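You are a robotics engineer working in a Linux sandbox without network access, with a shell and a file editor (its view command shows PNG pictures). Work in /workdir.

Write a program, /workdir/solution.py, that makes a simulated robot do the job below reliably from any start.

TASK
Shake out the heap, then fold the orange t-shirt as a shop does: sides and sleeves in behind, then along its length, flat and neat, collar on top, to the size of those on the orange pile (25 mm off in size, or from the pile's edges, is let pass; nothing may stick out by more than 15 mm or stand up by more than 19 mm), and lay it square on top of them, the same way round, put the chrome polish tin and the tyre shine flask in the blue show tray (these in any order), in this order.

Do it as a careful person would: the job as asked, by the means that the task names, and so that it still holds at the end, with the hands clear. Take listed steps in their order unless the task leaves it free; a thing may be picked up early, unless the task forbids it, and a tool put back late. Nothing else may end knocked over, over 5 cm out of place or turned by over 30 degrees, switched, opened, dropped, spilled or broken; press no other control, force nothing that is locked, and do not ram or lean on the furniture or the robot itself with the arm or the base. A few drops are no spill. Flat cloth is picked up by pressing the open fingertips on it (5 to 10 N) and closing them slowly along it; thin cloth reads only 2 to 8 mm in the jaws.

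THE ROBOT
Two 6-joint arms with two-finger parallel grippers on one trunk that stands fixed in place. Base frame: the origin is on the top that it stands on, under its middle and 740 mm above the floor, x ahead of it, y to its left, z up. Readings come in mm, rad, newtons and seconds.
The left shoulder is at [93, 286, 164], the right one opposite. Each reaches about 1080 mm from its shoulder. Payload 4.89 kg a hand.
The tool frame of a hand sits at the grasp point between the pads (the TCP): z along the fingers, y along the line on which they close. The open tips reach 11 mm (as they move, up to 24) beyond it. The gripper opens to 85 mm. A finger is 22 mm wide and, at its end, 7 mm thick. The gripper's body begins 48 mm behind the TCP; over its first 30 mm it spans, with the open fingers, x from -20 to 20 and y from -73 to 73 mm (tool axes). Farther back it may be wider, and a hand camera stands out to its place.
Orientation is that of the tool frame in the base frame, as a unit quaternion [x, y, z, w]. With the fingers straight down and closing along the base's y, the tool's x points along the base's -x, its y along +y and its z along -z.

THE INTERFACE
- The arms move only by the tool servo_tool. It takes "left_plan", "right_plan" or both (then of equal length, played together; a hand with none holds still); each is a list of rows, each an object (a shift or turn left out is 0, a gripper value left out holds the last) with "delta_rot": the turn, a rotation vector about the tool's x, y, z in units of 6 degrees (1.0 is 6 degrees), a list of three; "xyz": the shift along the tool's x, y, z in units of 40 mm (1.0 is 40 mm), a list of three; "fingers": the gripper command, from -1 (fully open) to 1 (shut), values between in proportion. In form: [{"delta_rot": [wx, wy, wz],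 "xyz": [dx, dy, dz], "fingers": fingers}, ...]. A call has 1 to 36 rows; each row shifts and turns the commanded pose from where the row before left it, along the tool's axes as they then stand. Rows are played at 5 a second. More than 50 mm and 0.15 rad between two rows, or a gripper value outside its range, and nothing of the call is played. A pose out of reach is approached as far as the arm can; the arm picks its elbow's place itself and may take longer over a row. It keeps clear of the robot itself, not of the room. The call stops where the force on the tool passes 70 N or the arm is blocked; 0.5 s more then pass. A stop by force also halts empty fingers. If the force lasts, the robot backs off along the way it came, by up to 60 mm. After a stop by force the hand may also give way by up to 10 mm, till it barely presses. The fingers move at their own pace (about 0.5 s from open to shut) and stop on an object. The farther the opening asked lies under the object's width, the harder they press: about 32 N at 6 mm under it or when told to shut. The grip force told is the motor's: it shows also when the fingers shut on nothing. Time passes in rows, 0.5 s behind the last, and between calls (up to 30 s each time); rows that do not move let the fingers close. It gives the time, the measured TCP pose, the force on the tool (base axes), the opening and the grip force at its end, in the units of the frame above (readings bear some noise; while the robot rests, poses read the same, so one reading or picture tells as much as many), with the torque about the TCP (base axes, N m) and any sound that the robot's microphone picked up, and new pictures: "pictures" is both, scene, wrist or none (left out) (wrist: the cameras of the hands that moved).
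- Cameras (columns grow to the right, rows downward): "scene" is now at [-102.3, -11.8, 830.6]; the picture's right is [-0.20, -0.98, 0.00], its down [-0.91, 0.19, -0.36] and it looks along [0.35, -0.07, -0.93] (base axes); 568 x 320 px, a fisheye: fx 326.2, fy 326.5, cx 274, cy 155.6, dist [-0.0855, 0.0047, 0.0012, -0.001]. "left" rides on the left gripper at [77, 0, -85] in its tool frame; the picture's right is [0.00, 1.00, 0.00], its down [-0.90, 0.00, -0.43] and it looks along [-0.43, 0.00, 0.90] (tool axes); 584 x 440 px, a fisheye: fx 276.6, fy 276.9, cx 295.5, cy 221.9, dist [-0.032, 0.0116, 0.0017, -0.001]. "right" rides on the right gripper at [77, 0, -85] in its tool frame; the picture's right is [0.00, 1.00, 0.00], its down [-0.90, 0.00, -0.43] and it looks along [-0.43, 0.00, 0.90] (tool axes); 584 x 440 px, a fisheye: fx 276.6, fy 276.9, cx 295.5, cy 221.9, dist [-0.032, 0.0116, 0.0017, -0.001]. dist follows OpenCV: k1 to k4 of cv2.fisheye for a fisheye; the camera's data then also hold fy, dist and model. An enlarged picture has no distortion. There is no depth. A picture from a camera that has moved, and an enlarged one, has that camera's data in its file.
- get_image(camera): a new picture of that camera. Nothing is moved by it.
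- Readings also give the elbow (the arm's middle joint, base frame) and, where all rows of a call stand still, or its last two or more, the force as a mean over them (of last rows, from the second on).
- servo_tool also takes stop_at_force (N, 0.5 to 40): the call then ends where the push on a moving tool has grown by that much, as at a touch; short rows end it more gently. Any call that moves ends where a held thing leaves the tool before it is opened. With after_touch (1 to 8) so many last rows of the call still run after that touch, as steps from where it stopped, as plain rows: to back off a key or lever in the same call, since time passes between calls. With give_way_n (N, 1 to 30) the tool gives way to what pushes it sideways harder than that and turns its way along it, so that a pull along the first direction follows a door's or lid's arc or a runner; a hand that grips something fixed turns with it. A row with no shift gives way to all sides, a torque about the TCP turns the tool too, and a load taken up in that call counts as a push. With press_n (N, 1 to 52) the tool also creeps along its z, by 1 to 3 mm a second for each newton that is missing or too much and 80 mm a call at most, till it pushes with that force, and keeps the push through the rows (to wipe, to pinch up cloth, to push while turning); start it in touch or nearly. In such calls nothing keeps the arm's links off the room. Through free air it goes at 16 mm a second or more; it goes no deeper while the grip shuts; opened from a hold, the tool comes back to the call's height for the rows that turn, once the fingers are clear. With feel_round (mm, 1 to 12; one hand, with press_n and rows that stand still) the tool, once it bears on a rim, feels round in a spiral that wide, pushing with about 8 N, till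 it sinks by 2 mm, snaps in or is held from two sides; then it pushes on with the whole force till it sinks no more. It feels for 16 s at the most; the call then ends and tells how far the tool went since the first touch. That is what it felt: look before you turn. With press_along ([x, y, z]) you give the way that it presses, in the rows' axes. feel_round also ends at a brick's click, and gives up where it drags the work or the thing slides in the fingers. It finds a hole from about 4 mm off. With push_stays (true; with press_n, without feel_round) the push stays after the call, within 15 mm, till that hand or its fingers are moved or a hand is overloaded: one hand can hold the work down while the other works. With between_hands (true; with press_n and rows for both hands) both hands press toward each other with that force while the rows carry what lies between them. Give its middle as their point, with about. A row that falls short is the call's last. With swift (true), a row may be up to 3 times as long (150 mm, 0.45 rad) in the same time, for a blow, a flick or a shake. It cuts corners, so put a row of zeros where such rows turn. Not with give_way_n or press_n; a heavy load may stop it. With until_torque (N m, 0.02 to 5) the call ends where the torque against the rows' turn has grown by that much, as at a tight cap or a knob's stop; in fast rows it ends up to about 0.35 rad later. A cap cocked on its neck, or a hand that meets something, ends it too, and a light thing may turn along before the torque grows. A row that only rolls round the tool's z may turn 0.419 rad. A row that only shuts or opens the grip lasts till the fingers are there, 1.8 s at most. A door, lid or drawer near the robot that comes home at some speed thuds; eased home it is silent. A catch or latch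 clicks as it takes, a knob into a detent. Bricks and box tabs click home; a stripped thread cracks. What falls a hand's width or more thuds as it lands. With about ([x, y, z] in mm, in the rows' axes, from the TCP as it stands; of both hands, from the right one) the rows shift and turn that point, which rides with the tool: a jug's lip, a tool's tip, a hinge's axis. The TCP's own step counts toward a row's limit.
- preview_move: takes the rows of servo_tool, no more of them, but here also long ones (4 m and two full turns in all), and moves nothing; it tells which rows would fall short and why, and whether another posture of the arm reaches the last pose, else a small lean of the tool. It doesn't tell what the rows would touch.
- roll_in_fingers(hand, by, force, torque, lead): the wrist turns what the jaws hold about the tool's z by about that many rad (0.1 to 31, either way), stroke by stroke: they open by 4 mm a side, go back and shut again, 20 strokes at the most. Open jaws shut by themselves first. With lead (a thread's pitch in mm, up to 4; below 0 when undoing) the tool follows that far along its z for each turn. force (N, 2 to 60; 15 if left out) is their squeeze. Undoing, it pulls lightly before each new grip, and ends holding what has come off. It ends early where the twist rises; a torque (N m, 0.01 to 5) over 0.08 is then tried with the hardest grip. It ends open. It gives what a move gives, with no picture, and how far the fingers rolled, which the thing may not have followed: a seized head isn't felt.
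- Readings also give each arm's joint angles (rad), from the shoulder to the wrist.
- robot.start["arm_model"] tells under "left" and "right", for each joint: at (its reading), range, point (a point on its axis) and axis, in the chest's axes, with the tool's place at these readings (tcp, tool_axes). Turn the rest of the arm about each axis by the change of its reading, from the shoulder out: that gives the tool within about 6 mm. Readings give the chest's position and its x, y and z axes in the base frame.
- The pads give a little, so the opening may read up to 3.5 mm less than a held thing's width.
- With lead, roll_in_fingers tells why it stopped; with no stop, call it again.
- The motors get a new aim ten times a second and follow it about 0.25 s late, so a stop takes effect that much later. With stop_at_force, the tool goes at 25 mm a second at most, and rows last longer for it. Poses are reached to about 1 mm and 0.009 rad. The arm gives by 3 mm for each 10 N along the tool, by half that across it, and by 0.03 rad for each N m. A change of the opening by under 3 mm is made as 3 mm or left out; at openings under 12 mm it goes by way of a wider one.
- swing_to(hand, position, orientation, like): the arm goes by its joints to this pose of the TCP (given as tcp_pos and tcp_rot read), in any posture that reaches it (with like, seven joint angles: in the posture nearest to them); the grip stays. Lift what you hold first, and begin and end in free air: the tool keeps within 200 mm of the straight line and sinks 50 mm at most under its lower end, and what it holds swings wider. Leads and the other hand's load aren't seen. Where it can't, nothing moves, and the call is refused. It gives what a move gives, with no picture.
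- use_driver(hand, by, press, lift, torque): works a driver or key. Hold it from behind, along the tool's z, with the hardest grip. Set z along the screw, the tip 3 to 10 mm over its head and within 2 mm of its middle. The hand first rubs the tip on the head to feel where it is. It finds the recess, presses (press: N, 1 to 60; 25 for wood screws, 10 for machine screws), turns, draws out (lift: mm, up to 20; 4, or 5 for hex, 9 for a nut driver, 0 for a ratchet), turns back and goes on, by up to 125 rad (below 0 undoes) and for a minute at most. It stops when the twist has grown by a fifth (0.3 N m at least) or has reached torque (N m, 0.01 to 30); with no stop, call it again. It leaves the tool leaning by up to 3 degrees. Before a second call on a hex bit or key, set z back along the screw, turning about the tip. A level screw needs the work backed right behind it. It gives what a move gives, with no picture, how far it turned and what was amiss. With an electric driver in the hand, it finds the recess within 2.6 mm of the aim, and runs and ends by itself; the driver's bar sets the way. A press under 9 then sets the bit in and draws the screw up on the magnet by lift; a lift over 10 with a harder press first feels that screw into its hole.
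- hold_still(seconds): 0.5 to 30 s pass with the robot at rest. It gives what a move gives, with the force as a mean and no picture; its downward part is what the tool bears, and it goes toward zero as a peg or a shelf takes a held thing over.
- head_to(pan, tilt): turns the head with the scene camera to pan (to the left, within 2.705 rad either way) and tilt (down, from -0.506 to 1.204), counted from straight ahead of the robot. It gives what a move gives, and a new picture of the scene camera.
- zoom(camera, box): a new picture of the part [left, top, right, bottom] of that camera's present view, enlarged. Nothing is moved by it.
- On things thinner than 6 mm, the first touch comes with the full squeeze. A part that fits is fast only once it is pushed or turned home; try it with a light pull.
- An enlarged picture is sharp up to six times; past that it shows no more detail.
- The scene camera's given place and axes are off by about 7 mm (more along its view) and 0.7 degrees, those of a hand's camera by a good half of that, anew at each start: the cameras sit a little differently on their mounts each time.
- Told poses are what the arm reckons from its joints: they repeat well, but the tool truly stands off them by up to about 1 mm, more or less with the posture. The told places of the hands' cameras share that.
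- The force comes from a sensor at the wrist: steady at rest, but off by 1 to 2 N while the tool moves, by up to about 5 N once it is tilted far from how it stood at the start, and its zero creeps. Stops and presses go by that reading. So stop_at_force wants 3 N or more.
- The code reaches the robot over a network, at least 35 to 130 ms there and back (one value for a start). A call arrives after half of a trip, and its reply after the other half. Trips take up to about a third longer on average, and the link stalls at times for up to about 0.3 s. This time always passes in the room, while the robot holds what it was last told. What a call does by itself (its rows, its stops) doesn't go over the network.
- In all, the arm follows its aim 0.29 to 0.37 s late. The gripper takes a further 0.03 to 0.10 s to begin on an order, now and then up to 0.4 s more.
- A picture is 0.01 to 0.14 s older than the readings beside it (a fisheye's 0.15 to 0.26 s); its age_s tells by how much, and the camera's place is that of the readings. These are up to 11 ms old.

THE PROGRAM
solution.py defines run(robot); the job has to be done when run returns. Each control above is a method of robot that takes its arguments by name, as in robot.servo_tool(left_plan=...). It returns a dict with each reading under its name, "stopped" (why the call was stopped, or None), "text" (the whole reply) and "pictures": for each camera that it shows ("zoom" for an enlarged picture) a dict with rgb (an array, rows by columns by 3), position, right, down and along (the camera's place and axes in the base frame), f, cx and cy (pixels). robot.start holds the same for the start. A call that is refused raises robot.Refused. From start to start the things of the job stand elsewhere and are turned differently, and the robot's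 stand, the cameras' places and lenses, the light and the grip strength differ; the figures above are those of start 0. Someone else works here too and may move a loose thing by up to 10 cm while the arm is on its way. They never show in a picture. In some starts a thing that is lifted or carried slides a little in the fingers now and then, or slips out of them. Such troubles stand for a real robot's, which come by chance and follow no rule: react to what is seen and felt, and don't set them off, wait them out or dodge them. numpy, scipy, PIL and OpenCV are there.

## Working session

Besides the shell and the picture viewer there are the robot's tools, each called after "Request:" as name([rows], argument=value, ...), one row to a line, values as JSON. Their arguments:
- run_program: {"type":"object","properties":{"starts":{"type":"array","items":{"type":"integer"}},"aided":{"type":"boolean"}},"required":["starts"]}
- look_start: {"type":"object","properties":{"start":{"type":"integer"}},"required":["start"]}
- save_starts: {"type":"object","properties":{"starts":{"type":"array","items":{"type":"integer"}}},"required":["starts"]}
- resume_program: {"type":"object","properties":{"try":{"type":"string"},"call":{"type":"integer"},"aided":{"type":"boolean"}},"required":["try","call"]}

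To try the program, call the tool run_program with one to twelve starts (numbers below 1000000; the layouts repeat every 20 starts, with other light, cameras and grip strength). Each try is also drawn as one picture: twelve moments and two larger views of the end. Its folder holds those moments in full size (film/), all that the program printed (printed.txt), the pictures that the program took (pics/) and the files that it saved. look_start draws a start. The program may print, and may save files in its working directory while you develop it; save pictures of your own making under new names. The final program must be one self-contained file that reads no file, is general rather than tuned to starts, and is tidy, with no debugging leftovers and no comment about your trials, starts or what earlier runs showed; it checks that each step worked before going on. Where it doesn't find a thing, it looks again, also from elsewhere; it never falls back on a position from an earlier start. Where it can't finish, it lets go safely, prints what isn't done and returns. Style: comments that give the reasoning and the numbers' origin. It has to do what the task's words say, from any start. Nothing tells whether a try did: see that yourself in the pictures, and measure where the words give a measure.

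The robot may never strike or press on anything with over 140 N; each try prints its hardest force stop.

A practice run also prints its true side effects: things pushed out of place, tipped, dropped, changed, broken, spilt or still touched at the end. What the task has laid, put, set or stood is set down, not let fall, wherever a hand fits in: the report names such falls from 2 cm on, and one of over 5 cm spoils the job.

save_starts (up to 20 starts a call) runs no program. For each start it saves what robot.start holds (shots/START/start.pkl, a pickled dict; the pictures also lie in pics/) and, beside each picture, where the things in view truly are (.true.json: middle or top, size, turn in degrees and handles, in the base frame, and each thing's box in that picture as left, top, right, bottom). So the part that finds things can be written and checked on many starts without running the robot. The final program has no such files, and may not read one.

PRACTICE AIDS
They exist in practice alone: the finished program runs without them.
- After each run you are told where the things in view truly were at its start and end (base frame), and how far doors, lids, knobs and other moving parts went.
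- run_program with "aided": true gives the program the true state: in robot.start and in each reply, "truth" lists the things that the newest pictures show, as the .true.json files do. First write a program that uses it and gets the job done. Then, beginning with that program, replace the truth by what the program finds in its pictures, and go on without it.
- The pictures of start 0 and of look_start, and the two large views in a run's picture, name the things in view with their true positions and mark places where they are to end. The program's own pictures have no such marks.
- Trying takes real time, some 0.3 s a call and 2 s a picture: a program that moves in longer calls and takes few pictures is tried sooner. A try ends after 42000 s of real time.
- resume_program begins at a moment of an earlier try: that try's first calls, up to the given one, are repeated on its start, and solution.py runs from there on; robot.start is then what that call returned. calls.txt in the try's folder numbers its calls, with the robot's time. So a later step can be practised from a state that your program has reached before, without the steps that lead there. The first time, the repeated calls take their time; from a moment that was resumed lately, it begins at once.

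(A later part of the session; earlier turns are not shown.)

```bash
cd /workdir; cat w/p2.py
```

```text
# -------------------------------------------------------------------------------------- pictures

# The shirt lying flat, measured from above: x across from its middle, y from the hem.
HALF_WIDTH, HALF_SPAN, LENGTH = 229, 352, 667  # to the side seam, to the sleeve's tip, to the collar's points
COLLAR_WIDTH, NECK_DEPTH = 152, 23  # between the collar's points
PILE_WIDTH, PILE_LENGTH, PILE_TOP = 286, 372, 39
FOLD_X = PILE_WIDTH / 2
CUFF_TO_FOLD = 240
TRAY_TOP, TRAY_FLOOR, BOARD_TOP = 30, 4, 10
TIN_WIDTH, TIN_HEIGHT = 52, 36
FLASK_WIDTH, FLASK_DEPTH, FLASK_SHOULDER, FLASK_HEIGHT = 44, 30, 85, 103


class Box:
    """A rectangle on the bench. `axis` runs along its length."""

    def __init__(self, middle, axis, width, length):
        self.middle, self.axis, self.width, self.length = middle, axis, width, length
        self.across = right_of(axis)

    @classmethod
    def around(cls, points):
        middle, (a, b), degrees = cv2.minAreaRect(points.astype(np.float32))
        axis = heading(degrees * DEG) if a > b else left_of(heading(degrees * DEG))
        return cls(vec(*middle), axis if axis[1] > 0 else -axis, min(a, b), max(a, b))

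    def point(self, x, y):
        return self.middle + x * self.across + y * self.axis

    def corners(self, margin=0):
        x, y = self.width / 2 + margin, self.length / 2 + margin
        return np.array([self.point(x, y), self.point(-x, y), self.point(-x, -y), self.point(x, -y)])

    def outside(self, points):
        """How far points lie outside; negative within."""
        d = points - self.middle
        return np.maximum(np.abs(d @ self.across) - self.width / 2, np.abs(d @ self.axis) - self.length / 2)


class Picture:
    """An enlarged picture of a hand's camera; those have no distortion."""

    def __init__(self, picture, shift):
        self.rgb, self.f, self.centre = picture["rgb"], picture["f"], vec(picture["cx"], picture["cy"])
        self.position = TO_BENCH.apply(picture["position"]) + shift
        self.axes = TO_BENCH.apply([picture[k] for k in ("right", "down", "along")])

    def pixels(self, points):
        d = (points - self.position) @ self.axes.T
        return self.centre + self.f * d[..., :2] / np.maximum(d[..., 2:], 1)

    def seen_on(self, points, z, plane):
        """Where points at height z appear on a map of another plane."""
        eye = self.position
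        return eye[:2] + (points - eye[:2]) * (eye[2] - plane) / (eye[2] - z)


class Map:
    """A picture redrawn to scale on the level plane at height z, its colours relative to the grey bench."""

    def __init__(self, picture, z, low, high, cell=1.5):
        self.picture, self.z, self.low, self.cell = picture, z, vec(*low), cell
        self.places = np.stack(np.meshgrid(*(np.arange(a, b, cell) for a, b in zip(low, high))), -1)
        pixels = picture.pixels(np.dstack([self.places, np.full(self.places.shape[:2], z)])).astype(np.float32)
        rgb = cv2.GaussianBlur(cv2.remap(picture.rgb, pixels, None, cv2.INTER_LINEAR), (3, 3), 0) + 1.0
        whole = picture.rgb[::4, ::4].reshape(-1, 3) + 1.0
        green, blue = whole[:, 1] / whole[:, 0], whole[:, 2] / whole[:, 0]
        grey = whole[(green > 0.84) & (blue > 0.68) & (blue < 1.3) & (whole[:, 0] > 70)]
        self.rgb = rgb / (np.median(grey, 0) if len(grey) else 128)
        self.seen = rgb.sum(-1) > 4
        self.green, self.blue = self.rgb[..., 1] / self.rgb[..., 0], self.rgb[..., 2] / self.rgb[..., 0]

    def cells(self, points):
        return np.round((points - self.low) / self.cell).astype(np.int32)

    def disc(self, diameter):
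        return cv2.getStructuringElement(cv2.MORPH_ELLIPSE, (int(diameter / self.cell) | 1,) * 2)

    def is_plain(self):
        return (np.abs(self.green - 1) < 0.08) & (np.abs(self.blue - 1) < 0.17) & self.seen

    def is_blue(self):
        return (self.blue > 1.8) & (self.blue > 1.25 * self.green)

    def is_green(self):
        return (self.green > 1.3) & (self.green > 1.3 * self.blue)

    def is_wood(self):
        return (self.green > 0.7) & (self.green < 0.92) & (self.blue > 0.35) & (self.blue < 0.75)

    def is_orange(self):
        # The cloth has green/red 0.48, and 0.69 where it blurs half into the bench. Parts of the
        # wooden floor reach that too, so the looser test only counts right beside plain cloth.
        sure = cv2.morphologyEx(np.uint8((self.green < 0.6) & (self.blue < 0.42)), cv2.MORPH_OPEN, self.disc(7))
        return (self.green < 0.69) & (self.blue < 0.55) & (cv2.dilate(sure, self.disc(13)) > 0)

    def blobs(self, mask, least_area, bridge=3):
        """The patches of a mask, largest first, with holes filled and gaps up to `bridge` closed."""
        mask = cv2.morphologyEx(np.uint8(mask), cv2.MORPH_CLOSE, self.disc(bridge))
        mask = cv2.morphologyEx(mask, cv2.MORPH_OPEN, self.disc(5))
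        contours, _ = cv2.findContours(mask, cv2.RETR_EXTERNAL, cv2.CHAIN_APPROX_NONE)
        contours = [c for c in contours if cv2.contourArea(c) * self.cell ** 2 > least_area]
        return [Blob(self, c) for c in sorted(contours, key=cv2.contourArea, reverse=True)]

    def hidden_by(self, box, height):
        """The cells that a thing of that height covers in this picture."""
        corners = box.corners(8)
        seen = np.vstack([self.picture.seen_on(corners, z, self.z) for z in (0, height)])
        mask = np.zeros(self.seen.shape, np.uint8)
        return cv2.fillConvexPoly(mask, cv2.convexHull(self.cells(seen)), 1) > 0


class Blob:
    """A patch on a map."""

    def __init__(self, chart, contour):
        self.map = chart
        self.mask = cv2.drawContours(np.zeros(chart.seen.shape, np.uint8), [contour], -1, 1, -1) > 0
        self.outline = chart.low + contour[:, 0] * chart.cell
        self.points = chart.places[self.mask]
        self.middle, self.area = self.points.mean(0), len(self.points) * chart.cell ** 2
        self.box = Box.around(self.outline)
        self.fill = self.area / (self.box.width * self.box.length)

    def extreme(self, direction):
        return self.outline[np.argmax(self.outline @ direction)]

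    def edge(self, start, direction):
        """Where the patch ends on the line through `start`, going along `direction`."""
        d = self.outline - start
        along = (d @ direction)[np.abs(d @ left_of(direction)) < 3]
        if not len(along):
            raise Trouble("the shirt's outline is not where it should be")
        return start + along.max() * direction

    def inward(self, point):
        """The direction from a point of the outline into the patch."""
        return unit(self.points[norm(self.points - point) < 45].mean(0) - point)

    def print_middle(self):
        """The middle of the white print, which is on the shirt's front; None if it doesn't show."""
        white = self.mask & (self.map.green > 0.8) & (self.map.rgb[..., 1] > 0.95)
        white &= cv2.erode(np.uint8(self.mask), self.map.disc(25)) > 0
        # Its white parts cover about 5000 mm^2.
        return self.map.places[white].mean(0) if white.sum() * self.map.cell ** 2 > 2500 else None

    def walk(self, start, distance, direction):
        """The point of the outline at that distance from `start`, on the side that `direction` tells."""
        ring = self.outline[np.abs(norm(self.outline - start) - distance) < 2]
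        if not len(ring):
            raise Trouble("the shirt's outline is not where it should be")
        return ring[np.argmax(ring @ direction)]

    def collar(self):
        """The middle between the collar's points and the way it faces: the hull bridges the neck there."""
        hull = cv2.convexHull(self.outline.astype(np.float32))[:, 0].astype(float)
        found = []
        for a, b in zip(hull, np.roll(hull, 1, 0)):
            top, axis = (a + b) / 2, left_of(unit(b - a))
            axis = axis * np.sign((top - self.middle) @ axis)
            if abs(norm(b - a) - COLLAR_WIDTH) < 30 and unit(top - self.middle) @ axis > 0.9:
                found.append((abs((top - self.edge(top, axis)) @ axis - NECK_DEPTH), top, axis))
        misfit, *collar = min(found, key=lambda entry: entry[0], default=[np.inf])
        return collar if misfit < 14 else None


def bench_edges(chart):
    """v of the bench's right and left edge: the widest band in which its grey shows."""
    share = chart.is_plain()[:, np.abs(chart.places[0, :, 0] - 560) < 220].mean(1)
    ends = np.flatnonzero(np.diff(np.r_[0, share > 0.12, 0])).reshape(-1, 2)
    if not len(ends):
        raise Trouble("the bench is not in view")
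    return chart.low[1] + ends[np.argmax(np.diff(ends)), :] * chart.cell


def as_diagonal(shirt):
    """Grips for lay_face_down and the shirt's axis at the first, if it lies as lay_diagonal leaves it.

    The sleeve that hung free then lies flat at the near left, its top edge running away from the robot.
    """
    corner, cuff = shirt.extreme(vec(0, -1)), shirt.extreme(vec(-1, 1))
    if norm(shirt.outline - cuff).max() < 400:
        return None
    # From the sleeve's tip it is 254 to where the side fold meets the shoulder, at 34 degrees to the hem.
    shoulder = shirt.walk(cuff, CUFF_TO_FOLD, vec(1, 1))
    top_edge = unit(shoulder - cuff)
    axis = heading(angle_of(top_edge) + 56 * DEG)
    bulge = (shirt.edge((cuff + shoulder) / 2, left_of(top_edge)) - cuff) @ left_of(top_edge)
    square = norm(shirt.edge(cuff + 25 * top_edge, right_of(top_edge)) - cuff)
    # The cuff is 135 wide with the armpit's notch behind it.
    if abs(angle_of(top_edge)) < 40 * DEG and abs(bulge - 5) < 17 and square > 90 and 400 < norm(shoulder - corner) < 650:
        return shoulder - 20 * axis, corner + 18 * shirt.inward(corner), axis
    return None


def as_flat(shirt, top, axis):
    """The same grips on a shirt that lies either face up, if its near half is spread out."""
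    across = right_of(axis)
    corner = shirt.extreme(-across - 1.5 * axis)
    side, hem = (unit(shirt.walk(corner, 150, way) - corner) for way in (axis, across))
    # With one side folded in it still covers 250000 mm^2, and its collar's middle is 705 from a hem corner.
    if axis[1] < 0.8 or shirt.area < 215000 or not 630 < norm(top - corner) < 735 or abs(side @ hem) > 0.4:
        return None
    shoulder = shirt.edge(top - FOLD_X * across, axis)
    return shoulder - 20 * axis, corner + 18 * shirt.inward(corner), axis


def as_half_folded(shirt, top, axis):
    """A point of the far fold, its direction, and the near sleeve's tip and hem corner, if all lie right."""
    for _ in range(2):
        fold = np.array([shirt.edge(top - y * axis, right_of(axis)) for y in np.linspace(70, 570, 9)])
        axis = unit(fold[:4].mean(0) - fold[5:].mean(0))
    across = right_of(axis)
    tip, corner = shirt.extreme(-across), shirt.extreme(-across - 1.5 * axis)
    places = (np.array([fold.mean(0), tip, corner]) - top) @ across
    if np.ptp(fold @ across) < 35 and (np.abs(places - (FOLD_X, -HALF_SPAN, -HALF_WIDTH)) < (35, 60, 70)).all():
        return fold.mean(0), axis, tip, corner
    return None


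def as_folded(shirt, axis):
    """The rectangle of a shirt whose sides are folded in, and how far its outline strays from it."""
    for _ in range(2):
        along = (shirt.outline - shirt.middle) @ axis
        # The shoulders slope for the top 35 mm, and the other end's corners are rounded.
        stations = shirt.middle + np.outer(np.linspace(along.min() + 40, along.max() - 65, 9), axis)
        sides = [np.array([shirt.edge(s, side * right_of(axis)) for s in stations]) for side in (-1, 1)]
        centres = np.mean(sides, 0)
        axis = unit(centres[5:].mean(0) - centres[:4].mean(0))
    middle, across = centres.mean(0), right_of(axis)
    bottom = np.mean([shirt.edge(middle + x * across, -axis) for x in np.linspace(-80, 80, 5)], 0) @ axis
    top = (shirt.outline @ axis).max()
    box = Box(middle + ((top + bottom) / 2 - middle @ axis) * axis, axis, norm(sides[1] - sides[0]).mean(), top - bottom)
    return box, max(np.abs(box.outside(np.vstack(sides))).max(), box.outside(shirt.outline).max())


def find_tray(picture, near):
    chart = Map(picture, TRAY_TOP, near - 250, near + 250)
    return next((b.box for b in chart.blobs(chart.is_blue(), 1.5e4, 9) if 110 < b.box.width < 160), None)


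def find_flask(picture, near):
    """The flask's green shoulders. Its sides show as well unless the camera is right above it."""
    chart = Map(picture, BOARD_TOP + FLASK_SHOULDER, near - 250, near + 250, 1)
    return next((b.box for b in chart.blobs(chart.is_green(), 500, 25)), None)


def find_tin(picture, near):
    """The tin's lid mirrors the room, so it is known by its round rim rather than by a colour."""
    chart = Map(picture, BOARD_TOP + TIN_HEIGHT, near - 250, near + 250, 1)
    shade = cv2.GaussianBlur(np.log(chart.rgb), (0, 0), 1)
    slope_v, slope_u = np.gradient(shade, axis=(0, 1))
    rim = []
    for d in heading(np.arange(0, 360, 10) * DEG).T:
        outward, sideways = (np.abs(slope_u * a + slope_v * b).max(-1) for a, b in (d, left_of(d)))
        edge = cv2.dilate(np.clip((outward - sideways) / 0.03, 0, 1), chart.disc(3))
        rim.append(np.roll(edge, -np.round(TIN_WIDTH / 2 * d[::-1]).astype(int), (0, 1)))
    score = cv2.GaussianBlur(np.mean(rim, 0), (0, 0), 1)
    best = np.unravel_index(np.argmax(score), score.shape)
    # All of the rim has to show: the flask and the tray's corners make up as much as 0.87 of a circle.
    return Box(chart.places[best], vec(0, 1), TIN_WIDTH, TIN_WIDTH) if score[best] > 0.9 else None
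```

```bash
cd /workdir; sed -n 1,290p w/p3.py
```

```text
# ----------------------------------------------------------------------------------------- grips

ACROSS_SHIRT = {L: -90 * DEG, R: 90 * DEG}  # yaws that close the jaws along u, with the cameras turned outward
SIDES = {L: 1, R: -1}  # the left hand takes the far side of a folded shirt
STRIP_THICKNESS, PACKET_THICKNESS = 7, 10.5  # 4 sheets lying, and 8 under a fingertip


def pinch(hand, at, yaw, gap):
    """The poses, from open to shut, that gather a ridge of cloth between the fingertips."""
    lean = Pose.of(vec(*at, 0), within_reach(hand, Pose(at, 0, yaw), gap)[1]).lean
    if norm(lean) > 0.5 * DEG:
        # Both tips must bear on the cloth, so a hand that has to lean closes across its lean.
        outward = angle_of(at - FOOT[hand])
        yaw, lean = outward, unit(lean) * (norm(lean) + 3 * DEG)
        at = at + unit(lean) * 11 * min(1, norm(lean) / 0.3)
    # Two sheets lie 3.4 high, and 2 deeper makes the 7 N that the pinch wants.
    return [resting(hand, Pose(at, 0, yaw, lean, gap * share), 1.4) for share in (1, 0.7, 0.4, 0, 0)]


def scoop(hand, edge, inward, yaw, thickness, inset):
    """The poses that take a folded edge with all its layers.

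    The inner fingertip pins the cloth while the outer one sweeps along the floor and in under it.
    """
    poses = []
    # Where the jaws don't open far enough, the outer one comes down on the edge's two sheets.
    floor = 2.5 * (inset > OPEN + 3)
    for gap in np.linspace(min(inset + 22, OPEN), thickness, 5):
        # Leaning further, the wrist would come down to the height of the flask.
        lean = min(np.arcsin((thickness - floor) / (gap + FINGER)), 27 * DEG)
        at = edge + inward * (inset - (gap + FINGER) / 2 * np.cos(lean))
        poses.append(resting(hand, Pose(at, 0, yaw, lean * inward, gap), floor - 1.5))
    return poses + [poses[-1].but(gap=0)]


# ------------------------------------------------------------------------------------------- job

VIEW = [146, 0, 446, 300]  # the part of a hand's picture that the fingers leave free
CAMERA_BEHIND = 77
OVERVIEW = Pose((460, -130), 620, 0)  # from here the left camera sees the bench's whole width
PARKED = Pose((60, -480), 390, 45 * DEG)  # here the right arm is out of that view

SIDE_SPAN = 612  # from the shoulder's grip to the hem corner's
HEM_AHEAD = 20
HEM_OUT = 30
HEM_FLAP_BACK = 55
FOLD_WIDTH = 294
SLEEVE_LEAN = 50
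HEM_TRAVEL = 284
SLIDE_FORCE, TURN_RADIUS, TURN_LAG = 8, 85, 3 * DEG
FOOT_FROM_EDGE = 130
CARRY_X, HEM_PIN, CARRY_FORCE, LANDING, PLACE_AHEAD, SWEEP_Z = 103, 26, 10, 0, 5, 17
CARRY_REACH, MOST_SWING = 980, 24 * DEG
MOST_ACTIONS = 30


def above(point):
    """A hand's pose from which a folded shirt at that point fills the part of its picture that is used."""
    return Pose(point + vec(CAMERA_BEHIND - 60, 0), 440, 0)


class Job:
    def __init__(self, robot):
        self.robot, self.arms = robot, Arms(robot)
        self.shift = np.zeros(3)

    # ---- looking

    def picture(self, hand):
        self.robot.hold_still(seconds=0.5)  # a picture is up to 0.26 s old
        zoom = self.robot.zoom(camera=hand, box=VIEW)["pictures"]["zoom"]
        return Picture(zoom, self.shift * (hand == L))

    def withdraw(self, left):
        """Lifts both hands, parks the right one and brings the left one to a pose."""
        now = {hand: self.arms.pose(hand) for hand in (L, R)}
        ways = {hand: [pose.but(z=max(pose.z, 190), gap=OPEN)] for hand, pose in now.items()}
        ways[L] += [left.but(z=min(left.z, max(now[L].z, 390))), left]
        ways[R] += [PARKED.but(at=(250, -480), z=340)] * int(norm(now[R].at - PARKED.at) > 250) + [PARKED]
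        self.arms.move(ways, 140)

    def survey(self):
        """Finds the bench's edges, the pile, and the free lane between it and the things by the robot."""
        self.withdraw(OVERVIEW)
        ahead = self.picture(L)
        # Turned half round about itself, the camera errs the opposite way, which reveals its error.
        self.arms.move({L: [OVERVIEW.but(at=2 * ahead.position[:2] - OVERVIEW.at, yaw=-180 * DEG)]}, 140)
        behind = self.picture(L)
        a, b = (np.float32(np.log(Map(p, 10, (180 + m, -480 + m), (680 - m, 60 - m), 1).blue))
                for p, m in ((ahead, 25), (behind, 0)))
        self.shift = (vec(*cv2.minMaxLoc(cv2.matchTemplate(b, a, cv2.TM_CCOEFF_NORMED))[3], 25) - 25) / 2
        ahead.position += self.shift
        behind.position -= self.shift

        self.right_edge, self.left_edge = bench_edges(Map(ahead, 0, (200, -600), (900, 450)))
        chart = Map(behind, BOARD_TOP, (0, self.right_edge + 8), (400, 60))
        trays, boards = chart.blobs(chart.is_blue(), 5000), chart.blobs(chart.is_wood(), 3000)
        chart = Map(ahead, PILE_TOP, (400, self.right_edge), (1100, self.left_edge))
        orange = chart.blobs(chart.is_orange(), 3e4)
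        if not (trays and boards and orange):
            raise Trouble("the tray, the board or the pile is not in view")
        self.things_end = max(blob.outline[:, 0].max() for blob in trays + boards)
        self.tray, self.board = trays[0].box, Box.around(np.vstack([blob.outline for blob in boards]))
        flask = find_flask(behind, self.board.middle)
        self.flask_end = flask.corners()[:, 0].max() if flask else self.things_end
        self.home = self.pile = self.find_pile(max(orange, key=lambda blob: blob.middle[0]).middle)
        self.lane = (self.things_end + self.home.corners()[:, 0].min()) / 2

    def find_pile(self, near, top=PILE_TOP, beside=None):
        """The pile seen from right above, where none of its sides show. `beside` is a box to ignore."""
        for _ in range(3):
            self.withdraw(above(near))
            chart = Map(self.picture(L), top, near - 300, near + 300)
            mask = chart.is_orange() & ~(chart.hidden_by(beside, PILE_TOP) if beside else False)
            for blob in chart.blobs(mask, 5e4)[:1]:
                box = blob.box
                if norm(box.middle - near) < 45 and abs(box.length - PILE_LENGTH) < 60:
                    self.pile_seen = blob
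                    axis = max(box.axis, box.across, -box.across, key=lambda d: d[1])
                    return Box(box.middle + 4 * axis, axis, PILE_WIDTH, PILE_LENGTH)
                near = box.middle
        raise Trouble("the pile can't be made out")

    def shirt_from(self, pose, z):
        self.withdraw(pose)
        chart = Map(self.picture(L), z, (90, self.right_edge + 2), (940, self.left_edge - 2))
        return next(iter(chart.blobs(chart.is_orange() & ~chart.hidden_by(self.pile, PILE_TOP), 1.5e4, 9)), None)

    def find_shirt(self):
        for side in (0, -120, 120):
            shirt = self.shirt_from(OVERVIEW.but(at=OVERVIEW.at + vec(0, side)), 8)
            if shirt and shirt.fill > 0.8 and shirt.box.width > 240 and shirt.box.length < 470:
                # A packet is some 35 mm high, so its outline is true only from right above.
                shirt = self.shirt_from(above(shirt.middle), 18)
            if shirt:
                return shirt
        raise Trouble("the shirt is not on the bench")

    # ---- taking hold of cloth and letting go

    def take(self, grips, force=7):
        """Comes down with open fingers, corrects the height by the force felt, and closes."""
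        arms = self.arms
        ways = {}
        for hand, (first, *_) in grips.items():
            now = arms.pose(hand)
            halfway = now.towards(first, 0.6).but(z=max(0.6 * now.z, 200), gap=first.gap)
            ways[hand] = [halfway, first.but(z=first.z + 120), first.but(z=first.z + 55)]
        arms.move(ways, [140, 140, 70])
        free = {hand: arms.push(hand) for hand in grips}
        arms.move({hand: [poses[0].but(z=poses[0].z + 15), poses[0]] for hand, poses in grips.items()}, [45, 20])
        closing = {}
        for hand, poses in grips.items():
            # The arm gives 0.3 mm for each N.
            rise = np.clip(0.3 * (arms.push(hand) - free[hand] - force), -2.5, 12)
            offset = arms.pose(hand).z - poses[0].z + rise
            closing[hand] = [pose.but(z=pose.z + offset) for pose in poses]
        arms.move(closing)
        for hand in grips:
            if arms.gap(hand) < 1.2:
                raise Trouble(f"the {hand} hand caught no cloth")

    def lay(self, ways, opening, step=48):
        """Follows the ways, then goes through each hand's opening poses and lifts clear."""
        count = len(ways[L])
        ways = {hand: ways[hand] + poses + [poses[-1].but(z=poses[-1].z + 45)] for hand, poses in opening.items()}
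        self.arms.move(ways, list(np.broadcast_to(step, count)) + [48] * (len(ways[L]) - count))

    def lay_pinched(self, ways, step=48):
        ends = {hand: way[-1] for hand, way in ways.items()}
        self.lay(ways, {hand: [end.but(z=end.z + dz, gap=40) for dz in (1, 2, 4)] for hand, end in ends.items()}, step)

    def put_down(self):
        """After a mishap: lays whatever cloth is still held into the lane, and opens both hands."""
        arms = self.arms
        now = {hand: arms.pose(hand) for hand in (L, R)}
        held = [pose for hand, pose in now.items() if arms.asked[hand] < 20 and arms.gap(hand) > 1.2]
        if held and max(pose.z for pose in held) > 60:
            # Both hands shift alike, so that they don't pull against each other.
            shift = vec(self.lane, self.right_edge + 280) - np.mean([pose.at for pose in held], 0)
            ways = {hand: [pose.but(z=max(pose.z, 300)), OVERVIEW if hand == L else PARKED] for hand, pose in now.items()}
            ways.update({hand: [pose.but(z=max(pose.z, 300))] * 2 + [pose.but(at=pose.at + shift, z=z) for z in (300, 30)]
                         for hand, pose in now.items() if pose in held})
            try:
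                arms.move(ways, 80)
            except Trouble as trouble:
                print("Letting go here, since", trouble)
        arms.move({hand: [arms.pose(hand).but(gap=50)] * 2 for hand in (L, R)})

    # ---- from the heap to the flat shirt

    def shake_out(self, shirt):
        """Hangs the shirt from its most outlying tip, shakes it and takes its lowest corner too."""
        outline = shirt.outline
        free = (self.pile.outside(outline) > 50) & (norm(outline - FOOT[L]) > 160) & (outline[:, 0] > self.things_end + 30)
        tip = outline[np.argmax(norm(outline - shirt.middle) * free)]
        inward = shirt.inward(tip)
        # The hand always faces the cloth, so that it hangs the same way round each time.
        midway = angle_of(tip - FOOT[L]) + 14 * DEG  # the yaw at the middle of the wrist's range
        yaw = midway + np.clip(wrap(angle_of(inward) - midway), -165 * DEG, 165 * DEG)
        self.take({L: pinch(L, tip + 18 * inward, yaw, 70)}, 6)

        # Its diagonal is 777 long, so at 860 it hangs free.
        spot = vec(self.lane + 15, self.right_edge + 250)
        high = Pose(spot, 860, ACROSS_SHIRT[L], 60 * DEG * unit(spot - FOOT[L]))
        low = high.but(z=770)
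        foot, line = vec(self.lane - 45, self.right_edge + FOOT_FROM_EDGE), heading(77 * DEG)
        left = [self.arms.pose(L).but(z=180), high.but(z=580, lean=(0, 0)), high] + [low, low, high, high] * 2
        left += [Pose(foot, z, high.yaw) for z in (830, 765)]
        # Lowered at 45 degrees, the cloth is laid down from its lowest corner on without being dragged.
        left += [Pose(foot + s * line, 765 - s, high.yaw) for s in (120, 260, 450)]
        above = Pose(foot + 20 * line, 240, angle_of(line))
        waiting = above.but(at=foot - vec(260, 40), z=330)
        right = [PARKED] * (len(left) - 3) + [waiting, waiting.towards(above, 0.3), above]
        self.arms.move({L: left, R: right}, [100, 100, 100] + [120] * 8 + [100, 70, 70, 70, 70])

        chart = Map(self.picture(R), 5, (foot[0] - 150, self.right_edge + 2), foot + vec(190, 280))
        for tail in chart.blobs(chart.is_orange(), 1500, 9)[:1]:
            corner = tail.extreme(-line)
            self.take({R: pinch(R, corner + 18 * tail.inward(corner), angle_of(line), 60)})
            # A shirt that hung shorter than its diagonal has touched down later.
            return self.lay_diagonal(735 - max((corner - foot) @ line - 80, 0))
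        raise Trouble("the shirt's lowest corner is not in view")

    def lay_diagonal(self, span):
        """Held by a sleeve and the opposite hem corner, the other sleeve hangs lowest and is laid out flat."""
        lane, edge = self.lane, self.right_edge
        hang, onward = vec(max(lane - 420, 115), min(edge + 418, -62)), heading(-70 * DEG)
        stages = [  # the right hand's place and height; from it to the left hand: angle, share of the span
            (self.arms.pose(R).at, 260, 75, 0.75), ((lane - 255, edge + 180), 540, 47, 0.9), (hang, 520, 20, 1),
            (hang - 20 * onward, 450, 20, 1), (hang + 220 * onward, 210, 20, 1),
            ((lane - 150, edge + 110), 110, 33, 0.65), ((lane - 110, edge + 50), 12, 43, 0.46)]
        right = [Pose(at, z, 35 * DEG) for at, z, _, _ in stages]
        left = [Pose(at + span * share * heading(degrees * DEG), z, -145 * DEG) for at, z, degrees, share in stages]
        left[0], left[-1] = left[0].but(z=420, yaw=-110 * DEG), left[-1].but(z=22)
        self.lay_pinched({L: left, R: right}, [80, 80, 80, 55, 55, 55, 55])

    def far_fold_site(self):
        """Where the far fold is to lie: its hem end and its direction."""
        def drawback(site):
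            hem, axis = site
            across = right_of(axis)
            top_edge = hem + np.linspace(LENGTH * axis - 219 * across, 490 * axis - 495 * across, 15)
            clashes = (25 - self.pile.outside(hem + np.outer(np.arange(0, 640, 10), axis)).min(),
                       self.things_end + 25 - (hem - (FOLD_X + HALF_WIDTH) * across)[0],
                       88 - norm(top_edge - FOOT[L]).min())
            overhang = self.right_edge + 38 - hem[1] + max((FOLD_X + HALF_WIDTH) * across[1], 0)
            # The further out, the less of the near sleeve comes to lie on the tray.
            return 10 * np.maximum(clashes, 0).sum() + abs(overhang) + 300 * abs(axis[0]) - 0.2 * hem[0]

        # The right hand reaches out to u = 730 at the hem.
        return min(((vec(u, self.right_edge + dv), heading(degrees * DEG)) for u in range(560, 731, 10)
                    for dv in range(-60, 61, 10) for degrees in range(84, 99, 2)), key=drawback)

    def lay_face_down(self, shoulder, corner, shoulder_axis):
        """Hangs the shirt from one side and lays it down away from the robot, which turns it over.

        The left hand holds it on the fold line, so that sleeve hangs in by itself and comes to lie on top.
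        """
        self.take({L: pinch(L, shoulder, angle_of(-shoulder_axis), 45), R: pinch(R, corner, ACROSS_SHIRT[R], 45)})
        hem, axis = self.far_fold_site()
        across = right_of(axis)
        # The lower sleeve hangs 120 below the body. It touches down first, further in, and so lies outward.
        back = max(-590, 110 - hem[0])
        stages = [  # of the left hand and of the right one: how far beyond the fold, how high
            (-330, 470, -330, 540), (back, 530, -440, 600), (back, 510, -440, 585), (-500, 478, -410, 550), (-400, 398, -370, 470),
            (-300, 302, -297 + HEM_AHEAD, 372), (-180, 185, -180 + HEM_AHEAD, 258), (-35, 40, HEM_OUT - 15, 100), (-8, 16, HEM_OUT, 58),
            (0, 11, -12, 42), (0, 10, -HEM_FLAP_BACK, 14)]
        ways = {L: [self.arms.pose(L).but(z=170)], R: [self.arms.pose(R).but(z=210)]}
        for left_x, left_z, right_x, right_z in stages:
            length = np.sqrt(SIDE_SPAN ** 2 - (left_x - right_x) ** 2 - (left_z - right_z) ** 2)
            left = hem + left_x * across + (14 + length) * axis
            # Both hands give way to the right while the left one passes its own foot.
            give = vec(0, min(FOOT[L][1] - 112 + 0.45 * max(left[0] - 370, 0) - left[1], 0))
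            ways[L].append(Pose(left + give, left_z, angle_of(-axis)))
            ways[R].append(Pose(hem + right_x * across + 14 * axis + give, right_z, angle_of(axis)))
        self.lay_pinched(ways, [80, 80, 70, 12, 40, 48, 48, 48, 48, 35, 40, 35])

    # ---- folding

    def fold_side(self, shirt, fold, axis, tip, corner):
        """Turns the near side over like a page, by its sleeve's tip and its hem corner."""
        across = right_of(axis)
        # Where the sleeve's tip lies by the tray, it is taken further along its top edge.
        along_top = tip + 18 * shirt.inward(tip) + np.outer(np.arange(0, 70, 5), 0.8 * across + 0.6 * axis)
        grips = {L: max(along_top, key=lambda at: min(self.tray.outside(at), 32)), R: corner + 18 * shirt.inward(corner)}
        grips[R] += max(self.right_edge + 18 - grips[R][1], 0) * axis
        self.take({hand: pinch(hand, at, ACROSS_SHIRT[hand] + angle_of(across), 45) for hand, at in grips.items()})
```

```bash
cd /workdir; sed -n 290,560p w/p3.py
```

```text
        self.take({hand: pinch(hand, at, ACROSS_SHIRT[hand] + angle_of(across), 45) for hand, at in grips.items()})
        ways = {}
        for hand, at in grips.items():
            radius = (fold - at) @ across - FOLD_WIDTH
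            # The arc is flatter than a circle, so that it doesn't lift the body.
            ways[hand] = [Pose(at + radius * (1 - np.cos(a)) * across, 3 + 0.75 * radius * np.sin(a) + 10 * a / np.pi,
                               ACROSS_SHIRT[hand] + angle_of(across), -{L: SLEEVE_LEAN, R: 25}[hand] * DEG * a / np.pi * across)
                          for a in np.linspace(0, np.pi, 7)[1:]]
        self.lay(ways, {hand: [way[-1].but(z=way[-1].z + dz, gap=35) for dz in (3, 6, 10)] for hand, way in ways.items()})

    def slide_shirt(self, ways):
        """Follows the ways with shut fingers pressed on the cloth, which holds to them better than to the bench."""
        arms = self.arms
        ways = {hand: [resting(hand, pose.but(gap=0), 11) for pose in way] for hand, way in ways.items()}
        arms.move({hand: [way[0].but(z=z) for z in (200, 70, way[0].z)] for hand, way in ways.items()}, [140, 100, 30])
        arms.move({hand: [arms.pose(hand)] * 3 for hand in ways}, press_n=SLIDE_FORCE)
        sunk = {hand: way[0].z - arms.pose(hand).z for hand, way in ways.items()}
        arms.move({hand: [pose.but(z=pose.z - sunk[hand]) for pose in way[1:]] for hand, way in ways.items()}, 30,
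                  press_n=SLIDE_FORCE)
        arms.move({hand: [arms.pose(hand).but(z=z) for z in (25, 70)] for hand in ways})

    def fold_hem(self, shirt, strip):
        """Turns the hem end over onto the back, after drawing the strip clear of the left arm by it."""
        axis, across = strip.axis, strip.across
        edges = {hand: shirt.edge(strip.point(side * (strip.width / 2 - 42), 0), -axis) for hand, side in SIDES.items()}
        lacking = self.right_edge + 26 - min(edge[1] for edge in edges.values())
        if lacking > 0:  # the outer fingers need that much of the bench
            start = Pose(strip.point(0, strip.length / 2 - 190), 0, angle_of(-axis))
            # What hangs over the edge isn't seen, and the cloth follows 10 mm late.
            return self.slide_shirt({L: [start, start.but(at=start.at + (lacking + max(LENGTH + 15 - strip.length, 0) + 18) * axis)]})
        grips = {hand: scoop(hand, edges[hand], axis, angle_of(across) - np.pi * (hand == L), STRIP_THICKNESS, 32) for hand in (L, R)}
        self.take(grips, 5)
        # A slanting hem has to end up slanting the other way for the fold to be square.
        slant = (edges[L] - edges[R]) @ axis
        # Leaning back, the right wrist must stay right of v = -30 to clear the left upper arm.
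        back = np.clip((-50 - edges[R][1] - HEM_TRAVEL - slant) / WRIST_BACK / DEG, 0, 30)
        stages = [  # how far towards the collar, how high; the lean that way, the lean that keeps the wrists apart; how far over
            (-50, 60, 15, 0, 0), (-235, 165, -15, 0, 0), (-110, 205, -5, 0, 0.2), (90, 195, -back / 2, 4, 0.7),
            (HEM_TRAVEL - 55, 125, -back, 6, 1), (HEM_TRAVEL, 35, -back, 7, 1)]
        ways = {hand: [held.but(at=held.at + (y - SIDES[hand] * over * slant) * axis, z=z,
                                lean=(lean * axis - SIDES[hand] * apart * across) * DEG)
                       for y, z, lean, apart, over in stages] for hand, (*_, held) in grips.items()}
        self.lay(ways, {hand: [way[-1].but(at=way[-1].at + y * axis, z=z, gap=35) for y, z in ((0, 37), (5, 40), (15, 50))]
                        for hand, way in ways.items()})

    def turn_packet(self, packet):
        """Turns its collar to the right, so that turning it over brings the collar to the left, like the pile's.

        The hands go round each other, which they can do for a good quarter of a turn at a time.
        """
        whole = wrap(-90 * DEG - angle_of(packet.axis) + 30 * DEG) - 30 * DEG
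        turn = whole / 2 if whole < -110 * DEG else whole
        # Its rounded corners sweep a circle of 225 about its centre of weight. They may hang over the bench's edge for a moment.
        pivot = packet.point(0, -18)
        sites = [vec(self.things_end + 228, self.right_edge + dv) for dv in range(245, 155, -5)]
        # In the end it leaves all the room it can to the pile, and to the right hand's camera by the flask.
        home = vec(max(self.things_end + 165, self.flask_end + 222), self.right_edge + 226)
        site = next((site for site in sites if self.pile.outside(site + 225 * heading(np.arange(0, 2, 0.05)).T).min() > 5), sites[-1])
        turns = np.linspace(0, turn + np.sign(turn) * TURN_LAG, 7)
        stages = [(pivot, 0)] + [(site, t) for t in turns] + [(home, turns[-1])] * int(turn == whole)
        ways = {L: [], R: []}
        for centre, turned in stages:
            line = 50 * DEG - turn / 2 + turned  # from the right hand to the left one
            for hand, side in SIDES.items():
                outward = side * heading(line)
                ways[hand].append(Pose(centre + TURN_RADIUS * outward, 0, line - np.pi * (hand == L), -10 * DEG * outward))
        self.slide_shirt(ways)

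    # ---- onto the pile

    def slide_pile(self, goal):
        """Moves the pile in one stroke of the open fingers against a long side."""
        pile = self.pile
        shift, turn = goal.middle - pile.middle, wrap(angle_of(goal.axis) - angle_of(pile.axis))
        side = -np.sign(shift @ pile.across)
        # Pushed off its middle by c, a sliding box turns by c / 127^2 for each mm; 127 is its mean radius.
        offset = np.clip(side * 127 ** 2 * turn / norm(shift), -115, 115)

        def fingers(share, distance, z):
            box = Box(pile.middle + share * shift, heading(angle_of(pile.axis) + share * turn), 0, 0)
            # From the robot's side the hand leans, so that only its tips touch, below what lies on top.
            lean = 20 * DEG * box.across * (side < 0)
            return Pose(box.point(side * (PILE_WIDTH / 2 + 10 + distance), offset), z, angle_of(box.across), lean, OPEN)

        self.arms.move({L: [fingers(0, 25, 220), fingers(0, 25, 80)]}, 120)
        self.arms.move({L: [fingers(0, 25, 9)] + [fingers(share, 0, 9) for share in np.linspace(0, 1, 5)]
                        + [fingers(1, 20, 9), fingers(1, 25, 90)]}, [35] + [13] * 5 + [25, 45])

    def bring_pile_in_reach(self, packet, grip_y):
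        """The right arm can't reach over the pile where it stands, so it is drawn closer for a moment."""
        def strain(pile):
            landing, end = (pile.point(-CARRY_X, y) - FOOT[R] for y in (-pile.length / 2, grip_y))
            # The last term asks for room to lean the hand back by 10 degrees.
            return np.maximum([norm(landing) - CARRY_REACH, norm(end) - CARRY_REACH,
                               norm(end) * (angle_of(end) - MOST_SWING) + 42], 0).sum()

        def drawback(goal):
            rim = np.array([goal.point(-goal.width / 2, y) for y in np.linspace(-0.5, 0.5, 20) * goal.length])
            return strain(goal) + 10 * max(14 - packet.outside(rim).min(), 0) + 0.05 * norm(goal.middle - self.pile.middle)

        self.pile = self.find_pile(self.pile.middle, beside=packet)
        for _ in range(2):
            pile, start = self.pile, angle_of(self.pile.axis)
            goals = [Box(pile.middle + travel * left_of(heading(start + turn / 2)), heading(start + turn), pile.width, pile.length)
                     for travel in range(15, 260, 5) for turn in np.linspace(0, 90 * travel / 127 ** 2, 13)
                     if start + turn < 115 * DEG or turn == 0]
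            goal = min(goals, key=drawback)
            if strain(pile) < strain(goal) + 30:
                return
            self.slide_pile(goal)
            self.pile = self.find_pile(goal.middle, beside=packet)

    def stack(self, shirt, packet):
        """Takes the packet by its shoulders, together with its hem, and lays it on the pile fold first.

        Hung up and laid down the other way, it is turned over.
        """
        # The shorter the packet, the nearer its hem lies to the collar's points.
        tail = 650 - packet.length - HEM_PIN
        grip_y = tail - packet.length / 2
        self.bring_pile_in_reach(packet, grip_y)
        pile = self.pile
        lying = Box(packet.middle, -packet.axis, packet.width, packet.length)  # with its axis the way it travels
        grips = {}
        for hand, side in SIDES.items():
            pin = lying.point(side * CARRY_X, -grip_y)
            edge = shirt.edge(pin, packet.axis)
            grips[hand] = scoop(hand, edge, lying.axis, angle_of(lying.across) - np.pi * (hand == L), PACKET_THICKNESS, norm(pin - edge))
        self.take(grips, CARRY_FORCE)

        # The right wrist gets only so far before it meets the left upper arm; from there on the hands lean ahead.
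        normal = left_of(heading(MOST_SWING))
        wrist_y = (FOOT[R] - pile.point(-CARRY_X - 25, 0)) @ normal / (pile.axis @ normal)

        def over_pile(y, z, most_back, gap=None):
            return pile, y, PILE_TOP + z, max(np.arcsin(np.clip((y - wrist_y) / WRIST_BACK, -0.7, 0.7)), -most_back * DEG), 7, gap

        landing, end = LANDING - packet.length / 2, grip_y + PLACE_AHEAD
        stages = [  # over which box, where along it, how high, the lean that way, the lean that keeps the wrists apart, the opening
            (lying, 25 - grip_y, 80, 20 * DEG, 0, None), (lying, 110 - grip_y, tail - 40, 10 * DEG, 3, None),
            (lying, 170 - grip_y, tail + PILE_TOP + 60, 0, 7, None), over_pile(landing, tail + 50, 0), over_pile(landing, tail + 5, 0),
            over_pile(end - 110, 120, 20), over_pile(end - 35, 55, 25), over_pile(end, 18, 25)]
        # Opened, the hands go on over the collar end, so that the rear fingers stroke it flat.
        opening = [over_pile(end + dy, 0, 15, gap) for dy, gap in ((12, 40), (28, 75), (34, 75), (80, 75), (130, 75))]
        ways, release = {}, {}
        for hand, side in SIDES.items():
            poses = [Pose(box.point(side * CARRY_X, y), z, angle_of(box.across) - np.pi * (hand == L),
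                          lean * box.axis - side * apart * DEG * box.across, gap) for box, y, z, lean, apart, gap in stages + opening]
            ways[hand], release[hand] = poses[:len(stages)], []
            for pose in poses[len(stages):]:
                rear_rise = -(pose.gap + FINGER) * (pose.lean @ pile.axis)
                release[hand].append(resting(hand, pose, PILE_TOP + max(SWEEP_Z - max(rear_rise, 0), 3)))
        self.lay(ways, release, [40, 48, 48, 40, 20, 45, 35, 25])

    def return_pile(self):
        for _ in range(3):
            self.pile = self.find_pile(self.pile.middle, PILE_TOP + 10)
            if abs((self.home.middle - self.pile.middle) @ self.pile.across) < 12:
                break
            self.slide_pile(self.home)
            self.pile = self.home

    def next_action(self, shirt):
        """The action that the shirt's present shape calls for, and its arguments."""
        collar = shirt.collar()
        if collar and shirt.print_middle() is None and shirt.area > 80000:
            box, ragged = as_folded(shirt, collar[1])
            if ragged < 30 and abs(box.width - PILE_WIDTH) < 30:
                if abs(box.length - PILE_LENGTH) < 35:
                    return (self.stack, shirt, box) if box.axis[1] < -np.cos(15 * DEG) else (self.turn_packet, box)
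                if box.length > 570 and box.axis[1] > 0.9:
                    return self.fold_hem, shirt, box
            half_folded = box.length > 570 and box.axis[1] > 0.9 and as_half_folded(shirt, *collar)
            if half_folded:
                return self.fold_side, shirt, *half_folded
        grips = collar and shirt.area > 150000 and as_flat(shirt, *collar) or shirt.fill < 0.75 and as_diagonal(shirt)
        return (self.lay_face_down, *grips) if grips else (self.shake_out, shirt)

    def fold_shirt(self):
        for _ in range(MOST_ACTIONS):
            shirt = self.find_shirt()
            try:
                action, *arguments = self.next_action(shirt)
                action(*arguments)
                if action == self.stack:
                    return self.return_pile()
            except Trouble as trouble:
                print("Once more, since", trouble)
                self.put_down()
        raise Trouble("the shirt would not fold neatly")

    # ---- the tin and the flask

    def locate(self, find, near, z):
        """Moves the right camera over a thing till it is seen from right above, first from higher up if need be."""
        def seen_from(spot, height):
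            now = self.arms.pose(R)
            pose = Pose(spot + CAMERA_BEHIND * heading(PARKED.yaw), height, PARKED.yaw, gap=OPEN)
            self.arms.move({R: [now.but(z=max(now.z, 150)), pose]}, 110)
            return find(self.picture(R), spot)

        wider = [box.middle + offset for offset in ((0, 0), (110, 0), (-110, 0)) for box in (self.board, self.tray)]
        for _ in range(10):
            box = seen_from(near, z)
            while box is None and wider:
                box, near = seen_from(wider.pop(0), 330), None
            if box is None:
                break
            if near is not None and norm(box.middle - near) < 10:
                return box
            near = box.middle
        raise Trouble("it is nowhere in view")

    def put_in_tray(self, find, width, grip_z, clearance, end):
        """Stands a thing in one half of the tray, gripped across `width` with the tips at height grip_z.

        It is carried with its foot at the height `clearance`, no higher than it must, in case it slips.
        """
        arms, near = self.arms, self.board.middle
        for _ in range(5):
            tray = self.tray = self.locate(find_tray, self.tray.middle, 260)
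            thing = self.locate(find, near, 170)
            near = thing.middle
            if tray.outside(thing.middle) < -width / 2:
                return
            # In the tray the jaws close across it, and the camera stands out away from the flask.
            yaw = grip_yaw = angle_of(tray.axis)
            if find is find_flask:
                grip_yaw = wrap(angle_of(thing.across), np.pi)
                yaw = grip_yaw + wrap(yaw - grip_yaw, np.pi)
            grip = Pose(thing.middle, grip_z, grip_yaw, gap=OPEN)
            arms.move({R: [grip.but(z=170), grip.but(z=BOARD_TOP + FLASK_HEIGHT + 10)]})
            arms.move({R: [grip]}, 20, stop_at_force=5)
            if not arms.state["stopped"]:
                arms.move({R: [grip.but(gap=gap) for gap in (width + 10, width + 2, width - 5, width - 5)]})
            if abs(arms.gap(R) - width) < 4.5 and arms.state[R + "_gripper_force"] > 8:
                spot, clear = tray.point(0, 38 * end), grip_z - BOARD_TOP + clearance
                try:
                    arms.move({R: [Pose(thing.middle, clear, grip_yaw), Pose(spot, clear, yaw)]}, 30)
                except Trouble as trouble:
                    print("Once more, since", trouble)
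                # Wherever the hand has got to, what it holds is set down by touch rather than let fall.
                near = arms.pose(R).at
                arms.move({R: [arms.pose(R).but(z=grip_z - 12)]}, 8, stop_at_force=4)
            arms.move({R: [arms.pose(R).but(gap=max(width + 20, arms.gap(R)))] * 3})
        raise Trouble("it could not be stood in the tray")


def run(robot):
    job = Job(robot)
    steps = {
        "looking the bench over": job.survey,
        "folding the t-shirt onto the pile": job.fold_shirt,
        "putting the flask in the tray": lambda: job.put_in_tray(find_flask, FLASK_WIDTH, 55, BOARD_TOP + TIN_HEIGHT + 6, 1),
        "putting the tin in the tray": lambda: job.put_in_tray(find_tin, TIN_WIDTH, 22, TRAY_TOP + 8, -1),
        "clearing the hands": lambda: job.withdraw(OVERVIEW)}
    for done, step in enumerate(steps.values()):
        try:
            step()
        except (Trouble, robot.Refused) as trouble:
            print(f"Stopped, since {trouble}. Not done:", ", ".join(list(steps)[done:]))
            return
```

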